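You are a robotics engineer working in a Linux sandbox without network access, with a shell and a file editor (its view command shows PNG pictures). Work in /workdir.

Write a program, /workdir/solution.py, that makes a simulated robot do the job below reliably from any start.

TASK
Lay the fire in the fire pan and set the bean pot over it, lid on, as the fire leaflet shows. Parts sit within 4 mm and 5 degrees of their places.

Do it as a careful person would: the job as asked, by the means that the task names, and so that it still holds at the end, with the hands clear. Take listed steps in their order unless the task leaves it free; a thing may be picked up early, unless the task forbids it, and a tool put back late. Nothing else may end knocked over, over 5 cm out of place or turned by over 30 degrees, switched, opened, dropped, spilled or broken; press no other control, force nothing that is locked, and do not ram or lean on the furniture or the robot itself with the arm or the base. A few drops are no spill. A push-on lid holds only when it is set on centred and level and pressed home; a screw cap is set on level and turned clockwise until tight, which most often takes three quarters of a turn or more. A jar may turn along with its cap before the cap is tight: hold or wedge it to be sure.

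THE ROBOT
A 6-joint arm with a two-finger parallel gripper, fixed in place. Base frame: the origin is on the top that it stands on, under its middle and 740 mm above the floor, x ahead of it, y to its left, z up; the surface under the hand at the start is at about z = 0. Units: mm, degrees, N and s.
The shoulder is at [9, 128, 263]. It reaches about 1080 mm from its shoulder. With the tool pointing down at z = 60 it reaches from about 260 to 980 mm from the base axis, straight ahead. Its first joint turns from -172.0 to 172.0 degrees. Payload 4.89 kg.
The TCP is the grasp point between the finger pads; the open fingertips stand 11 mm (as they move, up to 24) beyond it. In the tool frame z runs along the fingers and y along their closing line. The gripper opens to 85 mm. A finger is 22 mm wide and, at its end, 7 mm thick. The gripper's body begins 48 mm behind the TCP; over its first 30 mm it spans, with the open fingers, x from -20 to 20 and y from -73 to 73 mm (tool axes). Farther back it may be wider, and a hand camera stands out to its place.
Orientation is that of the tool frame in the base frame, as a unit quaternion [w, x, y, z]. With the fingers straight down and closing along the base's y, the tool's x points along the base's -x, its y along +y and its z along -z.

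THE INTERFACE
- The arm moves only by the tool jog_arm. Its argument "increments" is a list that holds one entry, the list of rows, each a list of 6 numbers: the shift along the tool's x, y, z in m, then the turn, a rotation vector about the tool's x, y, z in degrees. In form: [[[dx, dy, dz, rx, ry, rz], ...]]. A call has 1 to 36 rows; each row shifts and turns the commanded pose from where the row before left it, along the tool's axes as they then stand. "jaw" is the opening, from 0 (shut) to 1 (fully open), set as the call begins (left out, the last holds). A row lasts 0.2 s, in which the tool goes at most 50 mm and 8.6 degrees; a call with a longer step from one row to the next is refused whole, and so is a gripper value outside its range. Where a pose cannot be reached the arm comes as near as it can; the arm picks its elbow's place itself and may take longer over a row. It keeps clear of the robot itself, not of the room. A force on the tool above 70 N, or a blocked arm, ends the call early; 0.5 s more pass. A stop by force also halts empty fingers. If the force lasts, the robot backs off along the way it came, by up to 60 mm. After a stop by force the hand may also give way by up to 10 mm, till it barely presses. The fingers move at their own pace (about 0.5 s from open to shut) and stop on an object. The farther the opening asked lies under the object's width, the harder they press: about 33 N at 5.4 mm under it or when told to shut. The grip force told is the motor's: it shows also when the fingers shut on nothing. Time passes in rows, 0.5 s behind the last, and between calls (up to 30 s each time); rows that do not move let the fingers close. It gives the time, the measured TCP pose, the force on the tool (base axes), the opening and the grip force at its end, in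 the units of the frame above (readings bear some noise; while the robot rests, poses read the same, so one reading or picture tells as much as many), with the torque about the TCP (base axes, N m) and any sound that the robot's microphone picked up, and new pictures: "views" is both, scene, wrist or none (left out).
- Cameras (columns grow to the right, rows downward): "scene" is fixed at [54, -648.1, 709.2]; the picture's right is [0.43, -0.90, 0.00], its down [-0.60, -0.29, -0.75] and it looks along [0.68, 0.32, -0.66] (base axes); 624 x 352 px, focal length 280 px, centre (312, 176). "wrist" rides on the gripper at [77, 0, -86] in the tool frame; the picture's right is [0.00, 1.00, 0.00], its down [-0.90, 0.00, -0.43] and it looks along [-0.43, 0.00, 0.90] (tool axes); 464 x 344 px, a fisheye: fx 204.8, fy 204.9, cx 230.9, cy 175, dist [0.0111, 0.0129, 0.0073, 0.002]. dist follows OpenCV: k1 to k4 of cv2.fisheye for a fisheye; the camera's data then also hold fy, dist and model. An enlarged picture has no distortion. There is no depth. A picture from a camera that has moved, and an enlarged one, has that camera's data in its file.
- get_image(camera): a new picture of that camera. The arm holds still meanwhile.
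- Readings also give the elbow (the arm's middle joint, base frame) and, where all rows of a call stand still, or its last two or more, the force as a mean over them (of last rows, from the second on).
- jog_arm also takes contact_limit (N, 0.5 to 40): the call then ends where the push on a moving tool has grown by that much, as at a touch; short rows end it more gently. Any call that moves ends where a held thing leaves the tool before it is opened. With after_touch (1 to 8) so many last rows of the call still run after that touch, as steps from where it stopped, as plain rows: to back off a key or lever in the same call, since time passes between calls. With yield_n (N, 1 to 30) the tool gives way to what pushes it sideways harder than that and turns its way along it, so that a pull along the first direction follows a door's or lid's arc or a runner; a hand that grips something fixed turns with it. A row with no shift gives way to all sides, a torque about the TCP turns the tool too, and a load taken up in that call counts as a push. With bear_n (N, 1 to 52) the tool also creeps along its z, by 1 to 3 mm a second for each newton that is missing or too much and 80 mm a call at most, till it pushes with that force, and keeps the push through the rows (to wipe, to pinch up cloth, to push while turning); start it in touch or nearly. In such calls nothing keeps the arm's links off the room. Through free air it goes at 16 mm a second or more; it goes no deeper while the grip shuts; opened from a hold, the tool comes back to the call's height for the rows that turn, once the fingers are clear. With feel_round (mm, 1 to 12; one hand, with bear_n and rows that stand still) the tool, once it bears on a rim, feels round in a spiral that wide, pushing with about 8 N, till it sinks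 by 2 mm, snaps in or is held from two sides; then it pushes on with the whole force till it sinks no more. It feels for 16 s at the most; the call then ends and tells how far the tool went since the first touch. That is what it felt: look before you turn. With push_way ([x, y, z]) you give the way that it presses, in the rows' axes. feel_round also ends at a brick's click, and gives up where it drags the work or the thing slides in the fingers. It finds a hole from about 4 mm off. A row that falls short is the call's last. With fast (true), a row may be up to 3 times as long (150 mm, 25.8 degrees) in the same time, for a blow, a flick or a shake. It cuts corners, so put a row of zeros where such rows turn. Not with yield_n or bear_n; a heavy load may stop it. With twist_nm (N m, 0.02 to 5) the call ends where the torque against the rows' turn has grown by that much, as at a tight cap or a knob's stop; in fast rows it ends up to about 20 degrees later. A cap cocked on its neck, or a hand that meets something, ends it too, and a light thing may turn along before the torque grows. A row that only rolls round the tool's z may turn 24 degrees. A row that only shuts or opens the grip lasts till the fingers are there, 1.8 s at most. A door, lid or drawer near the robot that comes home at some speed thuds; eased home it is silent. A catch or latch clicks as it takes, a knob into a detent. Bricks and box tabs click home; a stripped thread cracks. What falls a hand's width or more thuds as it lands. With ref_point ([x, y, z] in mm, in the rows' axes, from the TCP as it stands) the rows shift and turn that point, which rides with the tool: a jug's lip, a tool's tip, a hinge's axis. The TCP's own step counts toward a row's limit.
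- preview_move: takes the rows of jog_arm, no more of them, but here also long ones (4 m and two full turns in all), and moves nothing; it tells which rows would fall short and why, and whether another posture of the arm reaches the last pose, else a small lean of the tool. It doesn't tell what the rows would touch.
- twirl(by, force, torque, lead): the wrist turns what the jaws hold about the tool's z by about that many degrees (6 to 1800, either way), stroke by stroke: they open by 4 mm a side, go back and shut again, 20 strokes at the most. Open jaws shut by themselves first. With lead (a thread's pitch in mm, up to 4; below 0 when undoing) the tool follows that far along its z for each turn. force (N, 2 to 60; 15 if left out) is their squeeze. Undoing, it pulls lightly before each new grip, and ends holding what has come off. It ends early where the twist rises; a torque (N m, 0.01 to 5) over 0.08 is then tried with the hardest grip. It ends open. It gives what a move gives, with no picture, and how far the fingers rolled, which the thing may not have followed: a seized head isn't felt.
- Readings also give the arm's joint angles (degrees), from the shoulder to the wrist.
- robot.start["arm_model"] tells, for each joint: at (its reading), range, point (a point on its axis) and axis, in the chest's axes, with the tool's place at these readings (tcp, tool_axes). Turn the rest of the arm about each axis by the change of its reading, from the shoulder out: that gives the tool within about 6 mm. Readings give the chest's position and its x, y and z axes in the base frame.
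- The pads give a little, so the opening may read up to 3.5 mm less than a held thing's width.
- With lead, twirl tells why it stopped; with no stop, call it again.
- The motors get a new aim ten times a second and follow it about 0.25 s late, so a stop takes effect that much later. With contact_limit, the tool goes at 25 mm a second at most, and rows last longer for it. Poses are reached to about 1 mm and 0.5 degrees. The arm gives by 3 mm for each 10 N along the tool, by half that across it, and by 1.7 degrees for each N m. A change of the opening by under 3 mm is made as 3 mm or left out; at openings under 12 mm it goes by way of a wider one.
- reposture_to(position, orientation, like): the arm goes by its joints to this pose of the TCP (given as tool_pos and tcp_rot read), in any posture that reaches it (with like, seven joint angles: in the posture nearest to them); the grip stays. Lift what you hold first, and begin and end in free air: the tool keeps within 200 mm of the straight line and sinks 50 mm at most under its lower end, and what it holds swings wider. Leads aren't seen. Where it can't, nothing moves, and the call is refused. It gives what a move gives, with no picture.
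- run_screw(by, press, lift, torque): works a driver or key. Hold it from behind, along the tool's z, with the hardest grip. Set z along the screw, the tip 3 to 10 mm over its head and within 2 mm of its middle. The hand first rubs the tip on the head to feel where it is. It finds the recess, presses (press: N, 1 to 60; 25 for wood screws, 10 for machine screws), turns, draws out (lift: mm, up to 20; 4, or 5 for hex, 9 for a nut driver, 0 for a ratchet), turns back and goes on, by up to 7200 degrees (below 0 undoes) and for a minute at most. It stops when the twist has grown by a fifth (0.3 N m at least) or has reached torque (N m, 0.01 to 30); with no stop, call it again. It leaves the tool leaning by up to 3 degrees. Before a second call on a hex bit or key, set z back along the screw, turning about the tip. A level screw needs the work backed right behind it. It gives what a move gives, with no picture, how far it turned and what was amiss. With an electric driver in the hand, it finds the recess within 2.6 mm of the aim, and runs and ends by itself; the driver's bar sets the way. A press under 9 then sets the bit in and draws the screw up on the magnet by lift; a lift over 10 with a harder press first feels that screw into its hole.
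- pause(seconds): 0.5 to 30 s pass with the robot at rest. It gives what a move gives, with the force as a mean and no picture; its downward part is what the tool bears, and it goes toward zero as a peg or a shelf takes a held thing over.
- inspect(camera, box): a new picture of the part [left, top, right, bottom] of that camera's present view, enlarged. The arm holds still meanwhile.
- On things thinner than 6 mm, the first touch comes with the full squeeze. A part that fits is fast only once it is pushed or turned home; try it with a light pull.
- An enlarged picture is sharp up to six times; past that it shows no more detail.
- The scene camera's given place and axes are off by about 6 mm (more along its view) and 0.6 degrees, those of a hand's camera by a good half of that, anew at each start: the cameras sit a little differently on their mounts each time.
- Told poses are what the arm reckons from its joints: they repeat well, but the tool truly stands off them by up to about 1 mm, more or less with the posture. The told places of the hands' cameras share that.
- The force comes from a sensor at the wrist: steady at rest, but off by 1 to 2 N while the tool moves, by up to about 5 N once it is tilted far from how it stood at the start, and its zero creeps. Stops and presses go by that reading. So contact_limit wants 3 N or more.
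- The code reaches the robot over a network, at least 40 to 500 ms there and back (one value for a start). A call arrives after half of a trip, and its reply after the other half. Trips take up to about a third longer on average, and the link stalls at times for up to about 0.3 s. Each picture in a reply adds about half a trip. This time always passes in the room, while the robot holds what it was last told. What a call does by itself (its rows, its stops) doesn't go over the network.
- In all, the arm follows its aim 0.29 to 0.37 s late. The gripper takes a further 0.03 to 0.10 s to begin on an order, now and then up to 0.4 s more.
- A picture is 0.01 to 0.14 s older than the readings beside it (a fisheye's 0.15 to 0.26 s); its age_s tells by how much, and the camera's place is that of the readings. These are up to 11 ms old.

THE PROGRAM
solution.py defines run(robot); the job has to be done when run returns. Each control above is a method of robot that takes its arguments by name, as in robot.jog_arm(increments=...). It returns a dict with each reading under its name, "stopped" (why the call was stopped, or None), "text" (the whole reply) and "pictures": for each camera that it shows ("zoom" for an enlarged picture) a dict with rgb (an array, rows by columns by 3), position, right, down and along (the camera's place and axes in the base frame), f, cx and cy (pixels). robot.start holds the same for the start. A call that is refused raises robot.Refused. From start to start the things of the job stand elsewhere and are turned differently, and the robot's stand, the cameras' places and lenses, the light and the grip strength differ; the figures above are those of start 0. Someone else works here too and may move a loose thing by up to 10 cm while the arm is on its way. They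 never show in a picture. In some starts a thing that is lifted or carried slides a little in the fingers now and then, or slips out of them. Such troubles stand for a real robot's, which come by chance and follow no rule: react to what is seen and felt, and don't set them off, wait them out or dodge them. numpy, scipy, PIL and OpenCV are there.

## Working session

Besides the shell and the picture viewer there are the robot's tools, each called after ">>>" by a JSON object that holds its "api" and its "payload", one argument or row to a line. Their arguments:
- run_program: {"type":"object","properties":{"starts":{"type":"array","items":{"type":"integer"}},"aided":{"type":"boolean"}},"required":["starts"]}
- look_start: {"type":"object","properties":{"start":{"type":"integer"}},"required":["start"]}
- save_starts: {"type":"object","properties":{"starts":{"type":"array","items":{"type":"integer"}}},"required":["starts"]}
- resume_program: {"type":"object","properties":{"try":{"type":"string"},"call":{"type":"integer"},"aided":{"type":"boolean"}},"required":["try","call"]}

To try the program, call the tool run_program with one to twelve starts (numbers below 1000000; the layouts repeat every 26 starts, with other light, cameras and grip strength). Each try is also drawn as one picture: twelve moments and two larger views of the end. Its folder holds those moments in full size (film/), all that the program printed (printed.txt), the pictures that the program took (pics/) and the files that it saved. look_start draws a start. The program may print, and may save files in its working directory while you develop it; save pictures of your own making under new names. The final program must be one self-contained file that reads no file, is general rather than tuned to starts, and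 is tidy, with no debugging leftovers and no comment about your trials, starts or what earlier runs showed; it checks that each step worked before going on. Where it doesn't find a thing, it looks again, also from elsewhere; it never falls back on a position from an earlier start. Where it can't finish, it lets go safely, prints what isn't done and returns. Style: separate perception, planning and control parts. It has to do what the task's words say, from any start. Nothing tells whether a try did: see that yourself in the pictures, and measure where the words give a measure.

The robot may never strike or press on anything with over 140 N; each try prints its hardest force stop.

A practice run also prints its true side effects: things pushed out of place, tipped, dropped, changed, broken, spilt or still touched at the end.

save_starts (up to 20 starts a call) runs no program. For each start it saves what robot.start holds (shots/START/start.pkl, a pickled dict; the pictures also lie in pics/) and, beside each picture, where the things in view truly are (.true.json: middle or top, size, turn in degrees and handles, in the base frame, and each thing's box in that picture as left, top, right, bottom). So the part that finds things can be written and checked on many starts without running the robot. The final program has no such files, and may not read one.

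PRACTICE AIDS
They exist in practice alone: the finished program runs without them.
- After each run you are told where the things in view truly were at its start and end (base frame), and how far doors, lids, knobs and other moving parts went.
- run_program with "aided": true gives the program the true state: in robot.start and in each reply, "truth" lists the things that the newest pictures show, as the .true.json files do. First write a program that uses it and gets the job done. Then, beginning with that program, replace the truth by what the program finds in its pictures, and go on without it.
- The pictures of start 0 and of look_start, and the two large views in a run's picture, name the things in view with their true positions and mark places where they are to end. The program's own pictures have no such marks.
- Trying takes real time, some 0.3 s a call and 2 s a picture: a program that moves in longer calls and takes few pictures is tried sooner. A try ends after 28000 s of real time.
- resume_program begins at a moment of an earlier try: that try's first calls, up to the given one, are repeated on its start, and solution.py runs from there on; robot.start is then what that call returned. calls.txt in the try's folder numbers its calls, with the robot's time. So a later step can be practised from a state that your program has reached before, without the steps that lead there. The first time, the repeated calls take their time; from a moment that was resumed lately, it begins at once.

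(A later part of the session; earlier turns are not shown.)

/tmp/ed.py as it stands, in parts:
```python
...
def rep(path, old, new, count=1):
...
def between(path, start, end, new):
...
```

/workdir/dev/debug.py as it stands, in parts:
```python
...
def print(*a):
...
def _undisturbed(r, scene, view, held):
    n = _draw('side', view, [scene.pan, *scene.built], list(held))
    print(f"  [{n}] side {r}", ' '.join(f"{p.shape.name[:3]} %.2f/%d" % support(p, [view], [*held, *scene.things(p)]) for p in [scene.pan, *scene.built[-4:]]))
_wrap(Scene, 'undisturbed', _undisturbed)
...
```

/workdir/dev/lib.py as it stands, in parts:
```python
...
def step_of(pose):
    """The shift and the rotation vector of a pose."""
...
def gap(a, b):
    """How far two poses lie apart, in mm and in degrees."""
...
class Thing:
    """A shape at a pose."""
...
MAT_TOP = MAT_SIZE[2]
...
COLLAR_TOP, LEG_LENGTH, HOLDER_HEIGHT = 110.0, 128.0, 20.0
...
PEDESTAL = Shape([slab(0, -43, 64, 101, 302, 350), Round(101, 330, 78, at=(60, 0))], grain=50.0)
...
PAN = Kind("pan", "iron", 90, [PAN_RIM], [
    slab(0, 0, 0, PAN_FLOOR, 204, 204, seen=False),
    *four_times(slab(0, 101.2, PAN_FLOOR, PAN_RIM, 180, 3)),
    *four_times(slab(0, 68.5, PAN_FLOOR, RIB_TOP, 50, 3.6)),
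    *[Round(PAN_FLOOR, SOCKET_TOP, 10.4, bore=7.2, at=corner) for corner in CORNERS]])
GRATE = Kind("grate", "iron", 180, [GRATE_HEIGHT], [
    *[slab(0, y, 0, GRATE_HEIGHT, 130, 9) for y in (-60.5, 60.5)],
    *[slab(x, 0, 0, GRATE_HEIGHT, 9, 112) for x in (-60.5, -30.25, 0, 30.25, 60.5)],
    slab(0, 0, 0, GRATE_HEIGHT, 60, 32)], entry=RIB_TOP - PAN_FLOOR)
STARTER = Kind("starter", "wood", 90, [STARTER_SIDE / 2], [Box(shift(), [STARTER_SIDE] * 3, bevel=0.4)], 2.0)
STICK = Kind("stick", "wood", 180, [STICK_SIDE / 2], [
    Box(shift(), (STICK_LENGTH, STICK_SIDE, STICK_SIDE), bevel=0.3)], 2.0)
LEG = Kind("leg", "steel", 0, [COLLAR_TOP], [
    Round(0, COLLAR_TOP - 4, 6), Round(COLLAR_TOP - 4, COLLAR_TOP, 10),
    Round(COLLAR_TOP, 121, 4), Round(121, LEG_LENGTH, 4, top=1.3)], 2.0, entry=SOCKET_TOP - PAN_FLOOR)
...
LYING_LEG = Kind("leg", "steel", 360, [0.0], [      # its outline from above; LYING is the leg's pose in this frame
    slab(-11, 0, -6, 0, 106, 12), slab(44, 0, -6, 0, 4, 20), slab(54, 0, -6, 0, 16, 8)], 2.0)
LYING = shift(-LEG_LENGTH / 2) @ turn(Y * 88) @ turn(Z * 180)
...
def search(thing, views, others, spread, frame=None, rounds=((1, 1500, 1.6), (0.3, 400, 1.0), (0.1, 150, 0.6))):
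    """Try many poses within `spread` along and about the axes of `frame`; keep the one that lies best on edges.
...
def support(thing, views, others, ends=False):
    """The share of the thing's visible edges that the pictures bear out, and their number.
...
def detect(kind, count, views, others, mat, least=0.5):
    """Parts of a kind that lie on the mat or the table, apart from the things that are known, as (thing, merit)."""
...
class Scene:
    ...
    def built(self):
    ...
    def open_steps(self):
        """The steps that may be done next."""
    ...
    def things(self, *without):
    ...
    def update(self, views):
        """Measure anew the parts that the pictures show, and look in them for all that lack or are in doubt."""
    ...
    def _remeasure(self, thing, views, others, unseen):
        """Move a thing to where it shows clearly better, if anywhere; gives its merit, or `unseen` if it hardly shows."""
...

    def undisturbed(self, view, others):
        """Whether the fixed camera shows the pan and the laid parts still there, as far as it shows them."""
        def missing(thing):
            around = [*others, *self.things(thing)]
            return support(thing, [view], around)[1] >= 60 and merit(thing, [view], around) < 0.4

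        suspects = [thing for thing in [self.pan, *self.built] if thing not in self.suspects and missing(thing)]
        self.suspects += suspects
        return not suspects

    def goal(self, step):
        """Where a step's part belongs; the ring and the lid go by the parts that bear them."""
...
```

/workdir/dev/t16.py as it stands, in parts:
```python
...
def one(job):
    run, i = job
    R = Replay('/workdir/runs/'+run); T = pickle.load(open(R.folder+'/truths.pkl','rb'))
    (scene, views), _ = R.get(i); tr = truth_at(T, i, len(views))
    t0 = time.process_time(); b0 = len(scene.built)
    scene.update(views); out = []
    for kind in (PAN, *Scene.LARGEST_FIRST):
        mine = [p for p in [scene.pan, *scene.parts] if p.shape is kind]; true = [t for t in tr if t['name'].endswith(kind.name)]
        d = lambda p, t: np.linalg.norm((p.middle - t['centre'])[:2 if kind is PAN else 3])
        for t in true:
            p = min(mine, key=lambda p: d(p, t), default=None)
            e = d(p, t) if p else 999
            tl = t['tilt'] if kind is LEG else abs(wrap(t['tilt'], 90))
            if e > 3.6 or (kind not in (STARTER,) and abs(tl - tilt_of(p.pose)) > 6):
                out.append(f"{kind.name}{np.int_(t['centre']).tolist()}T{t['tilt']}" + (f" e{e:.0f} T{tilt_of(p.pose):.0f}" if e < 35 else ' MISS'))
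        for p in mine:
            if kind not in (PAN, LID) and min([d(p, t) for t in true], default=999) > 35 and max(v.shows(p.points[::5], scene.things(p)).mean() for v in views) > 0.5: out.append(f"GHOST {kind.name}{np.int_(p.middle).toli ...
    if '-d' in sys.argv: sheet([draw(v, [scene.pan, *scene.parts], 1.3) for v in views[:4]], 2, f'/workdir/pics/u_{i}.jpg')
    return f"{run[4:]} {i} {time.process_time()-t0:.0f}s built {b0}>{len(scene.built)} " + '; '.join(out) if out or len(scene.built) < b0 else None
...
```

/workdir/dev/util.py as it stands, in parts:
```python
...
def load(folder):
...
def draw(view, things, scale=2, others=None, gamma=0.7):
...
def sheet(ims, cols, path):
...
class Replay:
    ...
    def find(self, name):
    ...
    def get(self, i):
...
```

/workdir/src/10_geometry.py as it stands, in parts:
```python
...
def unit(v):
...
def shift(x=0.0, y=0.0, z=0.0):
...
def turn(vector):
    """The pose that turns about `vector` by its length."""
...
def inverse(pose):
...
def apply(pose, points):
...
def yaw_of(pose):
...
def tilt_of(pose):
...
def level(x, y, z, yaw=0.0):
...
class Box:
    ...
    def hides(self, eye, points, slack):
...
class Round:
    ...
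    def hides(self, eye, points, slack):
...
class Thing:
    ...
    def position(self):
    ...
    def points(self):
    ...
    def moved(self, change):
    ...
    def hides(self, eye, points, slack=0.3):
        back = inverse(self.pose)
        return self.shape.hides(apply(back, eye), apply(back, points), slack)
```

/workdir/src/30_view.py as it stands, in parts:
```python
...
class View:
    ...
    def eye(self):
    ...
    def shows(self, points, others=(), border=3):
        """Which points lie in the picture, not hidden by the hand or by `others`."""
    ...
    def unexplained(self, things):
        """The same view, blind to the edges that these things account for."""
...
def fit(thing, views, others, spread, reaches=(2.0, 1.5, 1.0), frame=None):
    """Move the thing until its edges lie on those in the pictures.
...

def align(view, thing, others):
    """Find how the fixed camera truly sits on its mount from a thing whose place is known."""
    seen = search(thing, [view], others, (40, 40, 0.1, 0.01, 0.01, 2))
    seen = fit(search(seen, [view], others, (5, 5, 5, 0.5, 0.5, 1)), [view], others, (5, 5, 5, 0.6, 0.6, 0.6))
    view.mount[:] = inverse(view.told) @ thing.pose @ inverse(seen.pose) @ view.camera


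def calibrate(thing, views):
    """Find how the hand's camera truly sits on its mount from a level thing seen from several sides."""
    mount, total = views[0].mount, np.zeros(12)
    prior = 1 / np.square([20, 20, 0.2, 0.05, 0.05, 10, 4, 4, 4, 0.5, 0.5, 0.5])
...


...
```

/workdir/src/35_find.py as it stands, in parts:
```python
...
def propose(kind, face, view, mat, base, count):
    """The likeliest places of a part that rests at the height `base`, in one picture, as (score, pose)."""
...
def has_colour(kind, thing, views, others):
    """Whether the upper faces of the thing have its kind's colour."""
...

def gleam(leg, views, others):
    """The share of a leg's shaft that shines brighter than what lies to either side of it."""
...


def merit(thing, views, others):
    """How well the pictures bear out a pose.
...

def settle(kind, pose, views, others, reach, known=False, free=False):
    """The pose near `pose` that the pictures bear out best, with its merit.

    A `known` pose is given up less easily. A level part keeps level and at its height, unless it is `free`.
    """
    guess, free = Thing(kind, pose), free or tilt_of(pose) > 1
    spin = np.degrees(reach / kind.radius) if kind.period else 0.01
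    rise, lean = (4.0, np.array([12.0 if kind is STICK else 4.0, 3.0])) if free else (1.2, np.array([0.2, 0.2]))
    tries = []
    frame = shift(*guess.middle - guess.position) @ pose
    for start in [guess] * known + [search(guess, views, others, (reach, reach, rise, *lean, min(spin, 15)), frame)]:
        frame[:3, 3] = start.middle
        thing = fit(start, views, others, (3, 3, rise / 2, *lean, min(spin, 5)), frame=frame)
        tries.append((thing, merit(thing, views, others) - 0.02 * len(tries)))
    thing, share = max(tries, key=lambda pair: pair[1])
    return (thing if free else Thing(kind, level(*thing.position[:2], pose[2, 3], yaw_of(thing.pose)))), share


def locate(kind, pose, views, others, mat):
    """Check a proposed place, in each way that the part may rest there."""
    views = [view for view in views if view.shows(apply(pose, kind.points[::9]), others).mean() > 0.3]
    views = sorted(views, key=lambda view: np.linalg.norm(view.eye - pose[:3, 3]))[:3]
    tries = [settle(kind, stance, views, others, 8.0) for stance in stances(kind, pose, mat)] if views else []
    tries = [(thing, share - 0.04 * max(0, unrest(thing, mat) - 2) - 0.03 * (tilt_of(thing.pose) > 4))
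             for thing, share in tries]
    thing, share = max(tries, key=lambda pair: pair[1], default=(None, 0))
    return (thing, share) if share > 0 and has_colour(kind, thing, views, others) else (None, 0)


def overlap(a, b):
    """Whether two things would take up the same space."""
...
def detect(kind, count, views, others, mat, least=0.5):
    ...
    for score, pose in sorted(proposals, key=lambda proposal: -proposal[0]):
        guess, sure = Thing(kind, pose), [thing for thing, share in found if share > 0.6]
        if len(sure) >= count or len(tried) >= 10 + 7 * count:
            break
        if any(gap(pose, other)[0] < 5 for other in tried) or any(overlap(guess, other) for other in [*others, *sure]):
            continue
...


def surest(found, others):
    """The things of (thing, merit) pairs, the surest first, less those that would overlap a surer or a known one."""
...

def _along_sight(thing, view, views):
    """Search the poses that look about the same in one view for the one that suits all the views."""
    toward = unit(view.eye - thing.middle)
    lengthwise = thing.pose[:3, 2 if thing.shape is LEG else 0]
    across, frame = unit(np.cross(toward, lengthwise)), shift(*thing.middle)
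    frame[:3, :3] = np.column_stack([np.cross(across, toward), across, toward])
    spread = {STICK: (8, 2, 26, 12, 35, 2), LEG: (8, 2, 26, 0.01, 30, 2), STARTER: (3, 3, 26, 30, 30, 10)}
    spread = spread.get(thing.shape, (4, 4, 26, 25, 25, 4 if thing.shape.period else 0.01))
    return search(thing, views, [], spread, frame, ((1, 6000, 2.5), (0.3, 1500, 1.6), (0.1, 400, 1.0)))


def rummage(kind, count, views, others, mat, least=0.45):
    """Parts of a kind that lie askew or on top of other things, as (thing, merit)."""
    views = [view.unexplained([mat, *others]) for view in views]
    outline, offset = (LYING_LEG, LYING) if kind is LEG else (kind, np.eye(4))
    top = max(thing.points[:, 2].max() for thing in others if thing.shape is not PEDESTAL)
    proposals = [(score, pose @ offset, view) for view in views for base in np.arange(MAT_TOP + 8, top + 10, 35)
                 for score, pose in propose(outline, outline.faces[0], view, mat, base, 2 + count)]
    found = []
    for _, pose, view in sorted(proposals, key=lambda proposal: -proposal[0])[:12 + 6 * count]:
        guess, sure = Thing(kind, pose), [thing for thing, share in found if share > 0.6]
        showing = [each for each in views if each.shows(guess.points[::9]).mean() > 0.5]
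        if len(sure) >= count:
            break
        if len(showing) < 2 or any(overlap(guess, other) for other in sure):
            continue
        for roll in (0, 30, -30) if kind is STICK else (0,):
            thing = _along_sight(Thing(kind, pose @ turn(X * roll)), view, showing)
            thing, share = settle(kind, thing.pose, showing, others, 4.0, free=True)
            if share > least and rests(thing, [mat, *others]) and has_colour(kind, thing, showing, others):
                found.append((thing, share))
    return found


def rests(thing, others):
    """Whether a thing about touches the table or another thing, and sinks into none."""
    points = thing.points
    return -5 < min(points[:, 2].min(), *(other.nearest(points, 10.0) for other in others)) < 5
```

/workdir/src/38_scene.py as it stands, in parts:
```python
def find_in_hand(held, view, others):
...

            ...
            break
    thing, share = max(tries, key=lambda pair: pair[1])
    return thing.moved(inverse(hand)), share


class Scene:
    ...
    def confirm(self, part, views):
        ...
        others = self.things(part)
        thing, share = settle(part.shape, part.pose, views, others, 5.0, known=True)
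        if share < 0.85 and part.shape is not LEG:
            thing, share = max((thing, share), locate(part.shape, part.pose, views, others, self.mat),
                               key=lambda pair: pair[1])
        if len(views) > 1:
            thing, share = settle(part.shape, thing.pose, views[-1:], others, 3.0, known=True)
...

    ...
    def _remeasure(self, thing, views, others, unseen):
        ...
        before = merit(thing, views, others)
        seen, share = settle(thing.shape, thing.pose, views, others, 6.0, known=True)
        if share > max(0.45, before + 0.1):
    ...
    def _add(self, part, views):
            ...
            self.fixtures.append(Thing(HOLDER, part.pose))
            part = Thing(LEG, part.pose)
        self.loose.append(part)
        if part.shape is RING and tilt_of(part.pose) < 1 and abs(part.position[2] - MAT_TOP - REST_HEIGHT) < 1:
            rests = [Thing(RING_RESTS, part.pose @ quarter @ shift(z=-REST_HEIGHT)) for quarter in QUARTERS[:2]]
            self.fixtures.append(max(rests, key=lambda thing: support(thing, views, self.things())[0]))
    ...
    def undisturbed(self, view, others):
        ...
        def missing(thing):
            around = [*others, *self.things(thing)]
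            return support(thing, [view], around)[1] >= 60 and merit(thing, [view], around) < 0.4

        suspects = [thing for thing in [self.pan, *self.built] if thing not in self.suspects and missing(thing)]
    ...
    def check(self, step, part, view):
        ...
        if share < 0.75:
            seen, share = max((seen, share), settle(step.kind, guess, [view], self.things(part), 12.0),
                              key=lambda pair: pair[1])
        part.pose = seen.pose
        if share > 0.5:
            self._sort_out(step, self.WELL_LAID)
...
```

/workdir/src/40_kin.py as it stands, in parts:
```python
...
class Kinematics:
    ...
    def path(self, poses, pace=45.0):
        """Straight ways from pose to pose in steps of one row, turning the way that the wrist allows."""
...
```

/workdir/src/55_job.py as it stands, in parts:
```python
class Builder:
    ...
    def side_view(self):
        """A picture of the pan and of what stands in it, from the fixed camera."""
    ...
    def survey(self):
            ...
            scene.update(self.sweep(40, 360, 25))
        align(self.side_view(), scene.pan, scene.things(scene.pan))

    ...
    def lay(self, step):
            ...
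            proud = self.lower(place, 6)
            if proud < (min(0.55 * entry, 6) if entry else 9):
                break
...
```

View /workdir/pics/a.jpg

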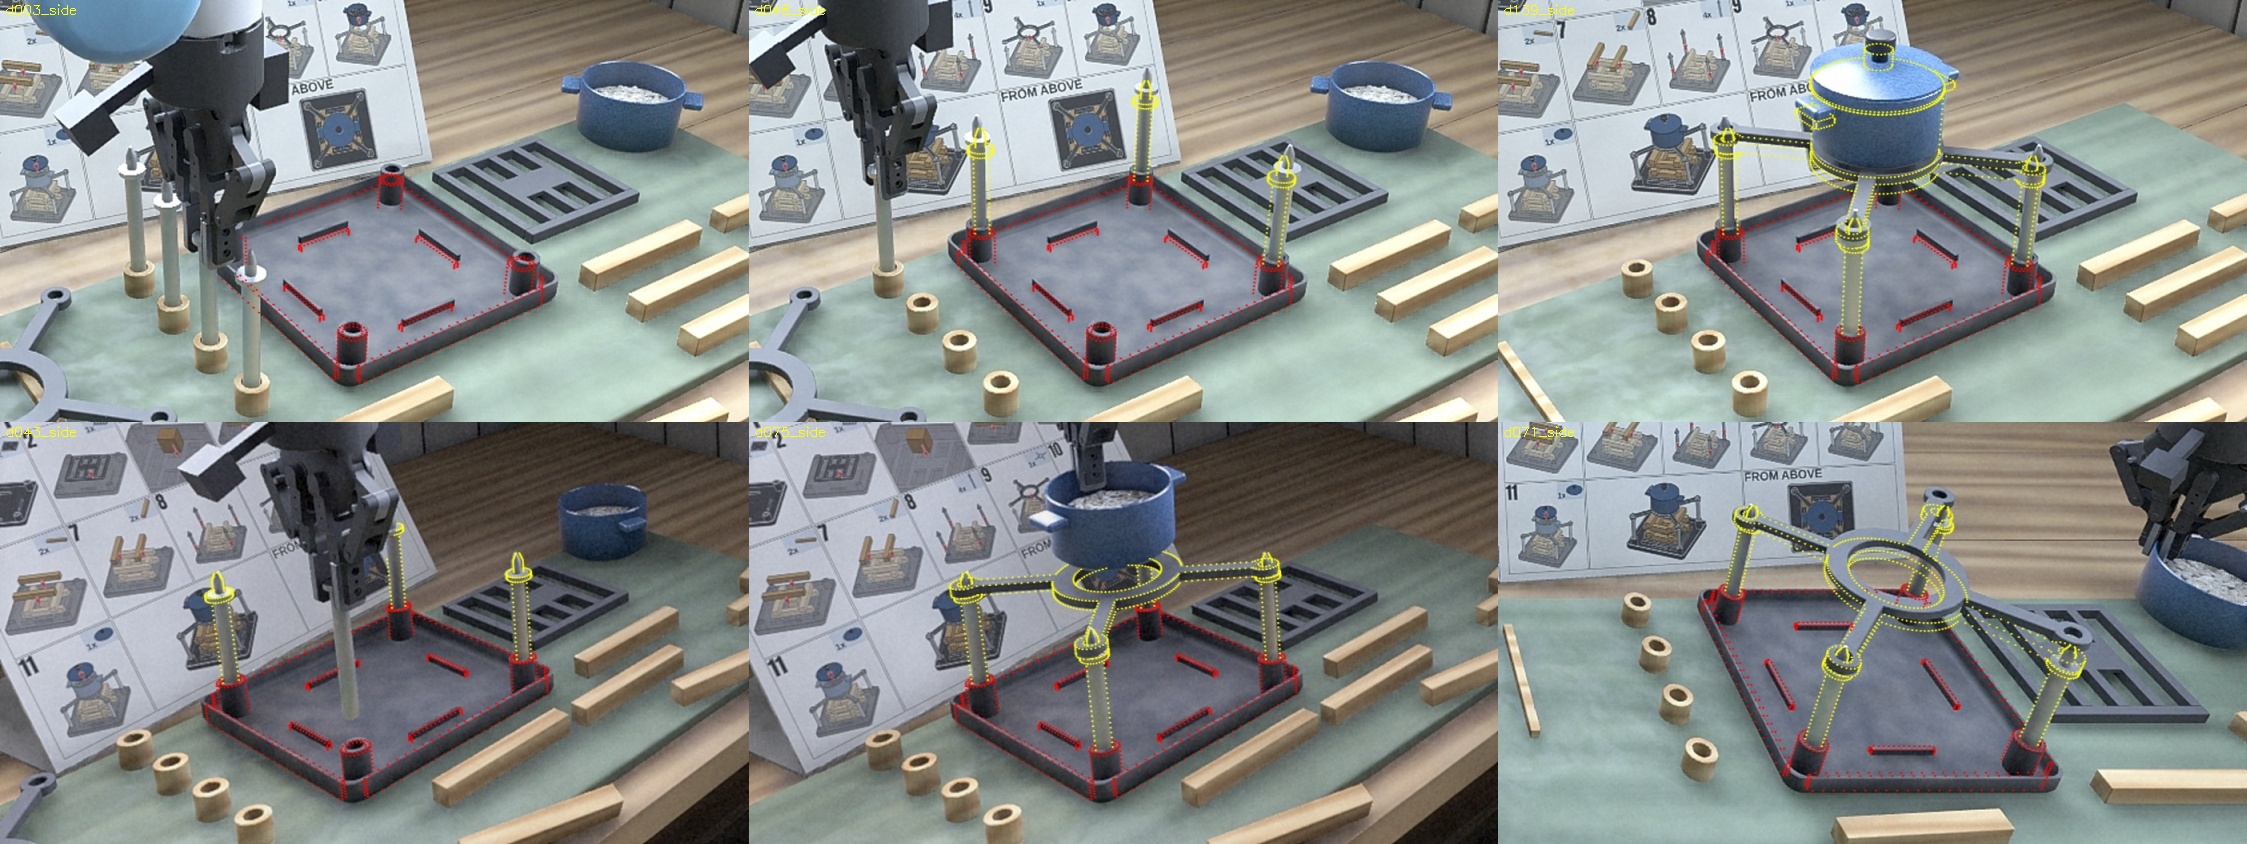

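```bash
cd /workdir/dev && export OMP_NUM_THREADS=1 OPENBLAS_NUM_THREADS=1 && cat > t17.py <<'E'
from util import *
R = Replay('/workdir/runs/027_start0'); T = pickle.load(open(R.folder+'/truths.pkl','rb'))
idx = R.find('update'); print(idx[:12])
ims = []
for i in idx[4:6]:
    (scene, views), _ = R.get(i)
    print(i, [(t['centre'], t.get('tilt')) for t in [t for k, t in T if k <= i][-1] if 'leg' in t['name']])
    for s in scene.open_steps[:1]:
        t = Thing(LEG, scene.goal(s)); o = scene.things()
        print(t.position, [np.round(support(t,[v],o),2) for v in views], scene._remeasure(t, views, o, 0))
    ims += [draw(v, [t], 1.0, scene.things()) for v in views]
sheet(ims, 4, '/workdir/pics/a.jpg')
E
python t17.py | cut -c1-400
```

```text
[9, 22, 35, 48, 53, 58, 63, 68, 81, 86, 91, 96]
53 [([430.0, 33.0, 76.0], 0), ([693.0, 197.0, 104.0], 15), ([430.0, 143.0, 76.0], 0), ([430.0, 198.0, 76.0], 0)]
[677.75 195.17  16.  ] [array([  0.14, 120.  ]), array([  0.02, 120.  ]), array([  0.24, 120.  ]), array([  0.03, 120.  ])] 0.10923586894135688
58 [([430.0, 33.0, 76.0], 0), ([693.0, 197.0, 104.0], 15), ([430.0, 143.0, 76.0], 0), ([430.0, 198.0, 76.0], 0)]
[677.75 195.17  16.  ] [array([ 0.38, 25.  ]), array([ 0.28, 23.  ]), array([ -0.04, 119.  ]), array([ 0.2, 13. ])] 0.09685540631770571
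```

View /workdir/pics/a.jpg

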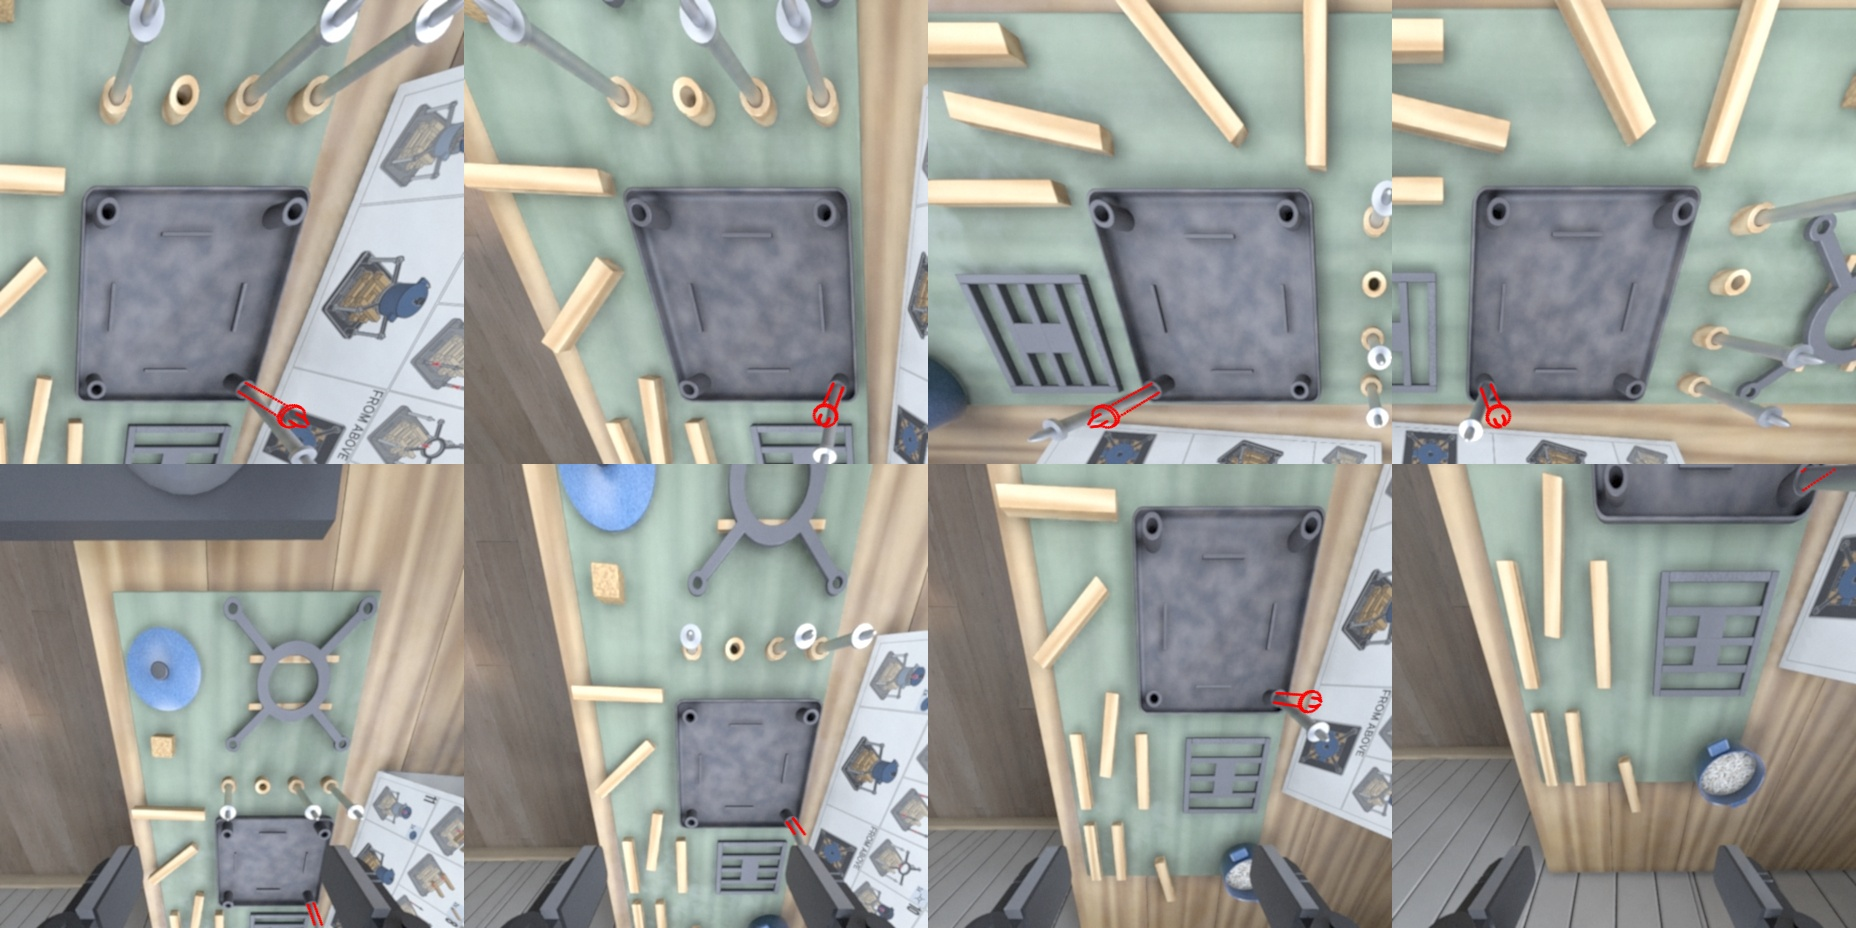

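```bash
cd /workdir && for r in runs/027_start{1,18,19} runs/023_start4; do grep -h "inhand pot\|LAID pot\|LAID ring\|LAID lid" $r/log.txt | cut -c1-175 | tail -5; grep -A1 -B3 "LAID pot" $r/log.txt | grep touch | cut -c1-120; echo; done
```

```text
  [68] LAID ring True share 0.43 off [0.2  1.81] yaw 1.3 | est-true [ 1.94 -0.18 -9.  ] -0.6 T6
  inhand pot share 0.91 shift [-1.22  5.33  2.72] rot [-4.24 -0.92 -0.36] world [550.69 168.73 154.79] yaw 0.5 tilt 4.6 | est-true [ 0.58 -1.01 -0.3 ] -0.5 T4
  inhand pot share 0.93 shift [-0.24  0.1   0.12] rot [ 0.35  0.   -0.03] world [546.4  164.56 142.79] yaw 0.1 tilt 0.3 | est-true [ 0.55 -0.44 -0.21] 0.1 T2
  [89] LAID pot True share 0.94 off [0.54 1.81] yaw 0.2 | est-true [1.28 0.82 0.  ] 0.3 T0
  [96] LAID lid True share 0.93 off [0.78 2.07] yaw 0.0
    touch 1 True t=616.5 at [585.8 187.5 200.1] err [-0.69  2.62 -0.52] w=4.4 F=[-0.9, -0.5, -3.9]
    touch 7 False t=618.1 at [586.3 187.8 196.5] err [-0.65  2.8   6.18] w=4.4 F=[-1.4, 0.0, -3.9]

  [105] LAID ring True share 0.91 off [-0.85  0.3 ] yaw -0.2 | est-true [ 1.52 -0.22  0.  ] -0.2 T0
  inhand pot share 0.81 shift [-1.86  2.45  3.03] rot [-3.19 -1.21 -1.34] world [544.23 116.71 154.08] yaw -178.7 tilt 3.5 | est-true [ 2.37 -0.56  0.02] -0.7 T4
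  inhand pot share 0.84 shift [0.07 0.01 0.52] rot [-0.17 -0.07 -0.14] world [545.6  113.38 142.25] yaw -179.8 tilt 0.5 | est-true [ 2.69 -0.86 -0.75] 0.2 T1
  [119] LAID pot True share 0.91 off [-1.23  0.84] yaw -0.1 | est-true [ 1.14 -0.68  0.  ] -0.0 T0
  [134] LAID lid True share 0.91 off [-0.7   2.03] yaw -0.0
    touch 1 True t=887.1 at [504.9 138.1 200.3] err [-0.48  1.41 -1.27] w=4.8 F=[-0.2, -0.7, -4.9]
    touch 7 False t=888.8 at [504.7 138.1 197.3] err [0.03 1.51 5.86] w=4.8 F=[0.0, -0.6, -3.9]

  [71] LAID ring True share 0.90 off [-0.36  1.4 ] yaw -0.2 | est-true [-0.11 -0.65  0.  ] -0.1 T0
  inhand pot share 0.94 shift [ 0.62 -4.37  3.02] rot [ 3.91 -0.84 -0.99] world [599.05 160.21 157.44] yaw -178.7 tilt 3.8 | est-true [-0.72  0.75  0.38] 1.3 T4
  inhand pot share 0.95 shift [-0.24 -0.1   0.17] rot [-0.12 -0.01 -0.04] world [595.58 163.28 143.87] yaw -180.0 tilt 0.3 | est-true [-0.29  0.19 -0.13] 1.0 T1
  [86] LAID pot True share 0.93 off [ 0.92 -0.76] yaw -0.8 | est-true [0.18 0.2  0.  ] 0.3 T0
  [100] LAID lid True share 0.93 off [ 1.65 -1.11] yaw -0.0
    touch 1 True t=730.1 at [637.4 139.8 202.3] err [0.95 0.03 1.91] w=4.3 F=[1.1, 0.7, -4.5]
    touch 7 False t=732.1 at [637.5 139.7 198. ] err [ 1.22 -0.16  7.86] w=4.3 F=[0.9, 0.3, -4.1]

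  [92] LAID ring True share 0.92 off [ 0.28 -0.89] yaw 0.3 | est-true [ 0.91 -1.35 -0.01] 0.4 T0
  inhand pot share 0.91 shift [-1.06  4.18  3.35] rot [-4.08 -1.42  0.13] world [549.32  61.82 155.06] yaw 0.3 tilt 4.6 | est-true [ 0.11 -2.61 -0.03] -0.7 T4
  inhand pot share 0.93 shift [ 0.32 -0.19  0.19] rot [0.12 0.03 0.89] world [545.6   61.08 142.98] yaw -0.6 tilt 0.0 | est-true [-0.41 -1.92 -0.02] -0.6 T2
  [98] LAID pot True share 0.89 off [ 0.31 -0.  ] yaw 1.1 | est-true [-0.06 -0.46 -0.01] -0.8 T0
  [104] LAID lid True share 0.90 off [ 0.83 -0.71] yaw -0.0
    touch 1 True t=435.4 at [587.1  85.6 201.2] err [-0.01 -0.91 -0.27] w=4.4 F=[-0.6 -0.1 -4.6]
    touch 7 False t=437.2 at [586.5  86.  197. ] err [-0.12 -0.48  5.5 ] w=4.4 F=[-0.2  0.3 -3.1]
```

```bash
cd /workdir && grep -h "^SCORE" runs/*/log.txt | python -c "
import sys, collections, numpy as np
d = collections.defaultdict(list)
for l in sys.stdin:
    w = l.split()[1:]
    for k, v in zip(w[::2], w[1::2]):
        if '/' in v: d[k].append([float(x) for x in v.split('/')])
for k, v in d.items():
    v = np.abs(v); print(k, len(v), 'pos', np.percentile(v[:,0], [50,90,97]).round(1), np.sort(v[:,0])[-5:], 'yaw', np.sort(v[:,1])[-4:])
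"; grep -h "calibrate" runs/02[3-7]*/log.txt | cut -c1-140
```

```text
gra 22 pos [1.1 1.6 4.6] [1.5 1.5 1.6 3.8 6. ] yaw [0. 0. 1. 1.]
sta 21 pos [1.  2.2 2.7] [1.4 1.4 2.2 2.4 3.2] yaw [0. 0. 0. 1.]
sti 150 pos [1.  2.  5.5] [ 5.5  6.2  9.5 12.7 13.1] yaw [1. 1. 2. 7.]
leg 79 pos [0.1 1.  1.2] [1.1 1.1 1.2 4.1 4.6] yaw [0. 0. 0. 0.]
rin 15 pos [1.4 2.1 2.2] [1.8 2.  2.  2.2 2.2] yaw [0. 0. 0. 0.]
pot 15 pos [1.4 2.2 2.7] [2.  2.  2.2 2.2 3. ] yaw [1. 1. 2. 2.]
lid 10 pos [2.1 2.5 2.9] [2.1 2.3 2.4 2.4 3.1] yaw [0. 0. 0. 0.]
  calibrate 7 [545.64  61.54  11.99] yaw 0.1 tilt 0.0 [-3.95 -0.82 -5.74] [-0.24  0.07 -0.11]
  calibrate 7 [595.06 161.92  12.  ] yaw 0.4 tilt 0.0 [ 4.16  0.41 -2.23] [ 0.21  0.54 -0.14]
  calibrate 7 [594.77 112.13  11.97] yaw 0.0 tilt 0.0 [-0.87  0.8   3.49] [-0.42  0.24  0.14]
  calibrate 7 [545.79 164.4   11.96] yaw 0.1 tilt 0.0 [ 1.04  1.5  -8.84] [-0.34  0.15  0.37]
  calibrate 7 [594.39 112.67  11.95] yaw 0.1 tilt 0.0 [-0.06  2.96  7.65] [-0.67  0.42 -0.35]
  calibrate 7 [595.23 111.91  11.95] yaw 0.1 tilt 0.0 [ 1.69  3.31 -1.82] [0.32 0.26 0.01]
  calibrate 7 [594.78 112.22  11.95] yaw 0.0 tilt 0.0 [-0.64  0.7   3.32] [-0.43  0.2   0.14]
  calibrate 7 [545.87 164.34  11.94] yaw 0.1 tilt 0.0 [ 1.03  1.56 -8.75] [-0.35  0.15  0.35]
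  calibrate 7 [594.3  112.59  11.99] yaw 0.1 tilt 0.0 [0.19 3.29 7.59] [-0.61  0.37 -0.37]
  calibrate 7 [595.28 111.96  11.98] yaw 0.0 tilt 0.0 [ 1.51  3.35 -1.97] [0.33 0.28 0.07]
  calibrate 7 [594.78 112.14  11.96] yaw 0.0 tilt 0.0 [-0.73  0.78  3.4 ] [-0.43  0.21  0.14]
  calibrate 7 [545.75 164.01  11.93] yaw 0.1 tilt 0.0 [0.29 0.41 4.56] [-0.13 -0.07  0.32]
  calibrate 7 [546.37 112.48  11.97] yaw 0.1 tilt 0.0 [-1.33  1.15  3.47] [-0.01  0.4  -0.25]
  calibrate 7 [595.26 162.96  11.95] yaw 0.1 tilt 0.0 [ 3.44 -0.71 -2.23] [-0.29  0.22 -0.2 ]
```

```bash
cd /workdir && for r in runs/027_start{1,18,19} runs/023_start4 runs/021_start*; do echo $r $(grep calibrate $r/log.txt | cut -c14-32); grep -h "LAID leg True\|LAID ring True\|LAID pot" $r/log.txt | sed 's/.*LAID \(...\).*off \(\[[^]]*\]\).*est-true \(\[[^]]*\]\).*/\1\2\3/' | tr -s ' ' | tr '\n' ' '; echo; done | cut -c1-260; grep -h "LAID" runs/02[1367]*/log.txt runs/01[6789]*/log.txt | grep share | python -c "
import sys, re, collections, numpy as np
d = collections.defaultdict(list)
for l in sys.stdin:
    k = l.split('LAID')[1].split()[0]; o = [float(x) for x in re.search(r'off \[([^]]*)\]', l).group(1).split()]
    d[k].append(np.hypot(*o))
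for k, v in d.items(): print(k, len(v), np.percentile(v, [50, 80, 90]).round(1), np.sort(v)[-5:].round(1))
"
```

```text
runs/027_start1 [545.75 164.01 11
leg[ 0.29 -0.2 ][1.04 0.99 0. ] leg[0.49 0.2 ][1.24 1.1 0. ] leg[0.79 0.7 ][1.82 1.85 0. ] leg[0.3 0.87][1.32 0.66 0. ] rin[0.2 1.81][ 1.94 -0.18 -9. ] pot[0.54 1.81][1.28 0.82 0. ] 
runs/027_start18 [546.37 112.48 11
leg[ 0.65 -0.21][ 2.08 -0.61 0. ] leg[1.16 0.26][ 1.58 -0.3 0. ] leg[ 0.65 -0.03][ 2.24 -1.43 0. ] leg[ 0.72 -1.72][ 2.06 -2.21 0. ] rin[-0.85 0.3 ][ 1.52 -0.22 0. ] pot[-1.23 0.84][ 1.14 -0.68 0. ] 
runs/027_start19 [595.26 162.96 11
leg[0.4 0.99][ 0.41 -0.01 0. ] leg[0.37 0.4 ][0.63 0.25 0. ] leg[ 0.59 -0.36][ 1.13 -0.26 0. ] leg[-0.14 0.53][ 0.13 -0.59 0. ] rin[-0.36 1.4 ][-0.11 -0.65 0. ] pot[ 0.92 -0.76][0.18 0.2 0. ] 
runs/023_start4 [545.64 61.54 11
leg[-0.33 -0.41][ 0.26 -1.63 -0.01] leg[0.05 0.09][ 0.66 -1.54 -0.02] leg[ 0.28 -0.58][ 1.23 -1.84 -0. ] leg[ 0.6 -0.2][ 1.53 -1.9 -0.01] rin[ 0.28 -0.89][ 0.91 -1.35 -0.01] pot[ 0.31 -0. ][-0.06 -0.46 -0.01] 
runs/021_start4

grate 19 [0.7 1.  1.1] [1.  1.1 1.1 1.1 1.4]
starter 20 [0.6 0.9 1.1] [0.9 0.9 1.1 1.2 2.5]
stick 166 [0.6 0.9 1.1] [ 1.4  1.5  1.6  2.6 11.1]
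leg 79 [0.8 1.1 1.3] [1.5 1.7 1.9 3.8 4.2]
ring 14 [1.4 1.8 1.9] [1.6 1.8 1.8 1.9 2.1]
pot 14 [1.1 1.7 1.8] [1.5 1.7 1.7 1.9 2.1]
lid 13 [2.  2.2 2.6] [2.2 2.2 2.2 2.7 2.8]
```

```bash
cd /workdir && cat > /tmp/e11.py <<'E'
import sys; sys.path.insert(0,'/workdir/dev')
from ed import *
rep('src/10_geometry.py', '''        return self.shape.hides(apply(back, eye), apply(back, points), slack)
''', '''        return self.shape.hides(apply(back, eye), apply(back, points), slack)


class Group:
    """Several things taken as one shape about `pose`, as far as their outline goes."""

    def __init__(self, things, pose):
        self.things = [thing.moved(inverse(pose)) for thing in things]
        self.radius = max(np.linalg.norm(thing.position) + thing.shape.radius for thing in self.things)

    def outline(self, eye):
        lines = []
        for thing in self.things:
            own = thing.shape.outline(apply(inverse(thing.pose), eye))
            lines.append(np.c_[apply(thing.pose, own[:, :3]), own[:, 3:] @ thing.pose[:3, :3].T])
        lines = np.vstack(lines)
        return lines[~np.any([thing.hides(eye, lines[:, :3]) for thing in self.things], axis=0)]
''')
between('src/30_view.py', 'def align(view, thing, others):', 'def calibrate', '''def align(view, things):
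    """Find how the fixed camera truly sits on its mount from things whose places are known."""
    pose = things[0].pose
    seen = search(Thing(Group(things, pose), pose), [view], [], (40, 40, 0.1, 0.01, 0.01, 0.5))
    seen = fit(search(seen, [view], [], (5, 5, 5, 0.5, 0.5, 0.5)), [view], [], (8, 8, 8, 0.6, 0.6, 0.6))
    view.mount[:] = inverse(view.told) @ pose @ inverse(seen.pose) @ view.camera


''')
rep('src/55_job.py', "align(self.side_view(), scene.pan, scene.things(scene.pan))", "align(self.side_view(), [scene.pan, *scene.parts])")
between('src/35_find.py', 'def settle(', 'def locate', '''def settle(kind, pose, views, others, reach, known=False, free=False):
    """The pose near `pose` that the pictures bear out best, with its merit.

    A `known` pose is given up less easily. A level part keeps level and at its height, unless it is `free`.
    """
    guess, free = Thing(kind, pose), free or tilt_of(pose) > 1
    spin = np.degrees(reach / kind.radius) if kind.period else 0.01
    rise, lean = (4.0, np.array([12.0 if kind is STICK else 6.0, 5.0])) if free else (1.2, np.array([0.2, 0.2]))
    tries = []
    frame = shift(*guess.middle - guess.position) @ pose
    for start in [guess] * known + [search(guess, views, others, (reach, reach, rise, *lean, min(spin, 15)), frame)]:
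        frame[:3, 3] = start.middle
        thing = fit(start, views, others, (3, 3, rise / 2, *lean, min(spin, 5)), frame=frame)
        tries.append((thing, merit(thing, views, others) - 0.02 * len(tries)))
    thing, share = best_of(tries)
    return (thing if free else Thing(kind, level(*thing.position[:2], pose[2, 3], yaw_of(thing.pose)))), share


def resettle(thing, views, others, reach):
    """Like `settle`, for a thing that was known; several views tell also whether it has come to lie askew."""
    seen, share = settle(thing.shape, thing.pose, views, others, reach, known=True)
    if share > 0.8 or len(views) < 2:
        return seen, share
    askew, better = settle(thing.shape, seen.pose, views, others, reach, free=True)
    return (askew, better) if better > share + 0.08 else (seen, share)


''')
rep('src/35_find.py', 'def gleam(', '''def best_of(tries):
    """The best of some (thing, merit) pairs."""
    return max(tries, key=lambda pair: pair[1], default=(None, 0))


def gleam(''')
rep('src/35_find.py', "thing, share = max(tries, key=lambda pair: pair[1], default=(None, 0))", "thing, share = best_of(tries)")
between('src/35_find.py', 'def _along_sight', 'def rests', '''def _along_sight(thing, view, views):
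    """Search the poses that look about the same in one view for the one that suits all the views."""
    if thing.shape is LEG and tilt_of(thing.pose) < 45:
        pivot, spread = apply(thing.pose, Z * COLLAR_TOP), (3, 3, 26, 32, 32, 20)
    else:
        spreads = {STICK: (8, 2, 26, 12, 35, 2), LEG: (8, 2, 26, 0.01, 30, 2), STARTER: (3, 3, 26, 30, 30, 10)}
        pivot, spread = thing.middle, spreads.get(thing.shape, (4, 4, 26, 25, 25, 4 if thing.shape.period else 0.01))
    toward, frame = unit(view.eye - pivot), shift(*pivot)
    across = unit(np.cross(toward, thing.pose[:3, 2 if thing.shape is LEG else 0]))
    frame[:3, :3] = np.column_stack([np.cross(across, toward), across, toward])
    return search(thing, views, [], spread, frame, ((1, 6000, 2.5), (0.3, 1500, 1.6), (0.1, 400, 1.0)))


def _guesses(kind, count, views, mat, top):
    """Poses at all heights up to `top` that one of the views suggests for a part, each with that view."""
    for outline, offset in [(kind, np.eye(4))] + [(LYING_LEG, LYING)] * (kind is LEG):
        proposals = [(score, pose @ offset, view) for view in views for base in np.arange(MAT_TOP + 8, top + 10, 35)
                     for score, pose in propose(outline, outline.faces[0], view, mat, base, 2 + count)]
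        for _, pose, view in sorted(proposals, key=lambda proposal: -proposal[0])[:12 + 6 * count]:
            yield pose, view


def rummage(kind, count, views, others, mat, least=0.45):
    """Parts of a kind that lie askew or on top of other things, as (thing, merit)."""
    views, found = [view.unexplained([mat, *others]) for view in views], []
    top = max(thing.points[:, 2].max() for thing in others if thing.shape is not PEDESTAL)
    for pose, view in _guesses(kind, count, views, mat, top):
        guess, sure = Thing(kind, pose), [thing for thing, share in found if share > 0.6]
        showing = [each for each in views if each.shows(guess.points[::9]).mean() > 0.5]
        if len(surest(found, [])) >= count and len(sure) >= count:
            break
        if len(showing) < 2 or any(overlap(guess, other) for other in sure):
            continue
        for roll in (0, 30, -30) if kind is STICK else (0,):
            thing = _along_sight(Thing(kind, pose @ turn(X * roll)), view, showing)
            thing, share = settle(kind, thing.pose, showing, others, 4.0, free=True)
            if share > least and rests(thing, [mat, *others]) and has_colour(kind, thing, showing, others):
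                found.append((thing, share))
    return found


''')
rep('src/35_find.py', '''        guess, sure = Thing(kind, pose), [thing for thing, share in found if share > 0.6]
        showing = [each for each in views if each.shows(guess.points[::9]).mean() > 0.5]
        if len(surest(found, [])) >= count and len(sure) >= count:
''', '''        guess, sure = Thing(kind, pose), surest([pair for pair in found if pair[1] > 0.6], [])
        showing = [each for each in views if each.shows(guess.points[::9]).mean() > 0.5]
        if len(sure) >= count:
''')
rep('src/38_scene.py', "    thing, share = max(tries, key=lambda pair: pair[1])\n", "    thing, share = best_of(tries)\n")
rep('src/38_scene.py', '''        thing, share = settle(part.shape, part.pose, views, others, 5.0, known=True)
        if share < 0.85 and part.shape is not LEG:
            thing, share = max((thing, share), locate(part.shape, part.pose, views, others, self.mat),
                               key=lambda pair: pair[1])
''', '''        thing, share = resettle(part, views, others, 5.0)
        if share < 0.85 and part.shape is not LEG:
            thing, share = best_of([(thing, share), locate(part.shape, part.pose, views, others, self.mat)])
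''')
rep('src/38_scene.py', "seen, share = settle(thing.shape, thing.pose, views, others, 6.0, known=True)", "seen, share = resettle(thing, views, others, 6.0)")
rep('src/38_scene.py', '''            seen, share = max((seen, share), settle(step.kind, guess, [view], self.things(part), 12.0),
                              key=lambda pair: pair[1])
        part.pose = seen.pose
        if share > 0.5:''', '''            seen, share = best_of([(seen, share), settle(step.kind, guess, [view], self.things(part), 12.0)])
        part.pose = seen.pose
        if share > 0.6:''')
rep('src/38_scene.py', '''            part = Thing(LEG, part.pose)
''', '''            part = Thing(LEG, part.pose)
        elif part.shape is LEG:
            part.pose = part.pose @ turn(Z * np.degrees(np.arctan2(part.pose[2, 1], part.pose[2, 0])))     # x upward
''')
rep('src/38_scene.py', '''            around = [*others, *self.things(thing)]
            return support(thing, [view], around)[1] >= 60 and merit(thing, [view], around) < 0.4
''', '''            around, least = [*others, *self.things(thing)], 0.2 if thing.shape is LEG else 0.4
            return support(thing, [view], around)[1] >= 60 and merit(thing, [view], around) < least
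''')
rep('src/55_job.py', "if proud < (min(0.55 * entry, 6) if entry else 9):", "if proud < (3 + entry / 10 if entry else 9):")
E
python /tmp/e11.py; sh dev/mk.sh dev/inject.py; cd dev; export OMP_NUM_THREADS=1 OPENBLAS_NUM_THREADS=1; (time timeout 550 python t16.py 027_start0:48:53:81:86:91 026_start0:231:374 026_start3:188:228:286 026_start16:377 027_start1:$(python -c "
from util import *
print(':'.join(map(str,Replay('/workdir/runs/027_start1').find('update')[1:7])))") 2>&1)
```

```text
start0 48 15s built 0>0 grate[800, 143, 18]T0 MISS; stick[594, -77, 21]T0 MISS; stick[483, -71, 21]T0 MISS; stick[790, 10, 21]T0 MISS; stick[733, -39, 21]T0 MISS; stick[790, -88, 21]T0 MISS; stick[1018, 49, 21]T11 MISS; stick[947,
start0 81 32s built 0>0 grate[800, 143, 18]T0 MISS; stick[594, -77, 21]T0 MISS; stick[483, -71, 21]T0 MISS; stick[790, 10, 21]T0 MISS; stick[733, -39, 21]T0 MISS; stick[790, -88, 21]T0 MISS; stick[1018, 49, 21]T11 MISS; stick[947,
start0 86 14s built 0>0 grate[800, 143, 18]T0 MISS; stick[594, -77, 21]T0 MISS; stick[483, -71, 21]T0 MISS; stick[790, 10, 21]T0 MISS; stick[733, -39, 21]T0 MISS; stick[790, -88, 21]T0 MISS; stick[1018, 49, 21]T11 MISS; stick[947,
start0 91 30s built 0>0 grate[800, 143, 18]T0 MISS; stick[594, -77, 21]T0 MISS; stick[483, -71, 21]T0 MISS; stick[790, 10, 21]T0 MISS; stick[733, -39, 21]T0 MISS; stick[790, -88, 21]T0 MISS; stick[1018, 49, 21]T11 MISS; stick[947,
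start0 374 35s built 10>11 stick[596, 153, 72]T0 e3 T9
start3 228 57s built 12>9 stick[500, 113, 50]T96 e0 T28; leg[457, 162, 76]T0 MISS; leg[583, 31, 24]T88 e5 T90; GHOST leg[778, 252, 17]
start3 286 35s built 7>7 leg[469, 231, 18]T96 MISS; leg[583, 31, 24]T88 e4 T90; GHOST leg[778, 255, 17]
start1 14 4s built 0>0 grate[750, 193, 18]T0 MISS; stick[521, 22, 21]T0 MISS; stick[419, -58, 21]T0 MISS; stick[740, 60, 21]T0 MISS; stick[891, 129, 21]T0 MISS; stick[740, -38, 21]T0 MISS; stick[945, 50, 21]T0 MISS; stick[897, 11,
start1 83 25s built 4>4 grate[750, 193, 18]T0 MISS; stick[521, 22, 21]T0 MISS; stick[419, -58, 21]T0 MISS; stick[740, 60, 21]T0 MISS; stick[891, 129, 21]T0 MISS; stick[740, -38, 21]T0 MISS; stick[945, 50, 21]T0 MISS; stick[897, 11
17 updates, 14 with remarks
real	3m22.933s
user	6m25.496s
sys	0m2.583s
```

```bash
cd /workdir/dev && export OMP_NUM_THREADS=1 OPENBLAS_NUM_THREADS=1 && cat > t19.py <<'E'
"""align on the group; re-finding a moved pan"""
from util import *
rng = np.random.default_rng(1)
for run in ('027_start18', '027_start19', '027_start1', '027_start0', '023_start4', '026_start15', '026_start16', '026_start3'):
    R = Replay('/workdir/runs/'+run); idx = R.find('undisturbed')
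    if not idx: continue
    (scene, view, others), _ = R.get(idx[0]); old = view.mount.copy(); view.mount[:] = np.eye(4)
    align(view, [scene.pan, *scene.parts, *[f for f in scene.fixtures if f.shape in (STICK, GRATE, STARTER)]]); new = view.mount.copy()
    (scene, view, others), _ = R.get(idx[-1]); out = []
    for m in (old, new):
        view.mount[:] = m
        out.append(' '.join(f"{p.shape.name[:3]} %.2f" % merit(p, [view], [*others, *scene.things(p)]) for p in [scene.pan, *scene.built[-4:]]))
    print(run, step_of(new), ' -> '.join(out))
for run in ('023_start4', '027_start18'):
    R = Replay('/workdir/runs/'+run)
    for k in range(3):
        (scene, views), _ = R.get(R.find('update')[-1]); true = scene.pan.pose.copy()
        a = rng.uniform(0, 6.28); d = shift(*true[:3,3]) @ level(90*np.cos(a), 90*np.sin(a), 0, rng.uniform(-15, 15)) @ shift(*-true[:3,3])
        for p in [scene.pan, *scene.built]: p.pose = d @ p.pose
        n = len(scene.built); found = detect(PAN, 1, views, scene.fixtures, scene.mat, least=0.2); scene.update(views)
        print(run, np.round(gap(scene.pan.pose, true), 2), n, len(scene.built), [round(float(s), 2) for _, s in found])
E
timeout 550 python t19.py
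```

```text
027_start18 [-15.56 -11.32 -11.14  -1.14   0.43   0.17] pan 0.39 leg -0.03 rin 0.06 pot 0.08 lid -0.01 -> pan 0.26 leg -0.06 rin 0.06 pot 0.13 lid 0.08
027_start19 [-2.89  1.03 11.61  0.43  0.18  0.11] pan 0.56 leg 0.64 rin 0.74 pot 0.48 lid 0.63 -> pan 0.49 leg 0.46 rin 0.62 pot 0.39 lid 0.50
027_start1 [ 5.    6.49  4.93 -0.11 -0.08 -0.36] pan 0.42 leg -0.02 rin 0.04 pot 0.04 lid 0.15 -> pan 0.43 leg -0.03 rin 0.03 pot 0.01 lid 0.14
027_start0 [-1.03  1.09  3.27  0.63  0.18 -0.51] pan 0.59 -> pan 0.56Traceback (most recent call last):
  File "/workdir/dev/t19.py", line 9, in <module>
    (scene, view, others), _ = R.get(idx[-1]); out = []
    ^^^^^^^^^^^^^^^^^^^^^
ValueError: not enough values to unpack (expected 3, got 2)
```

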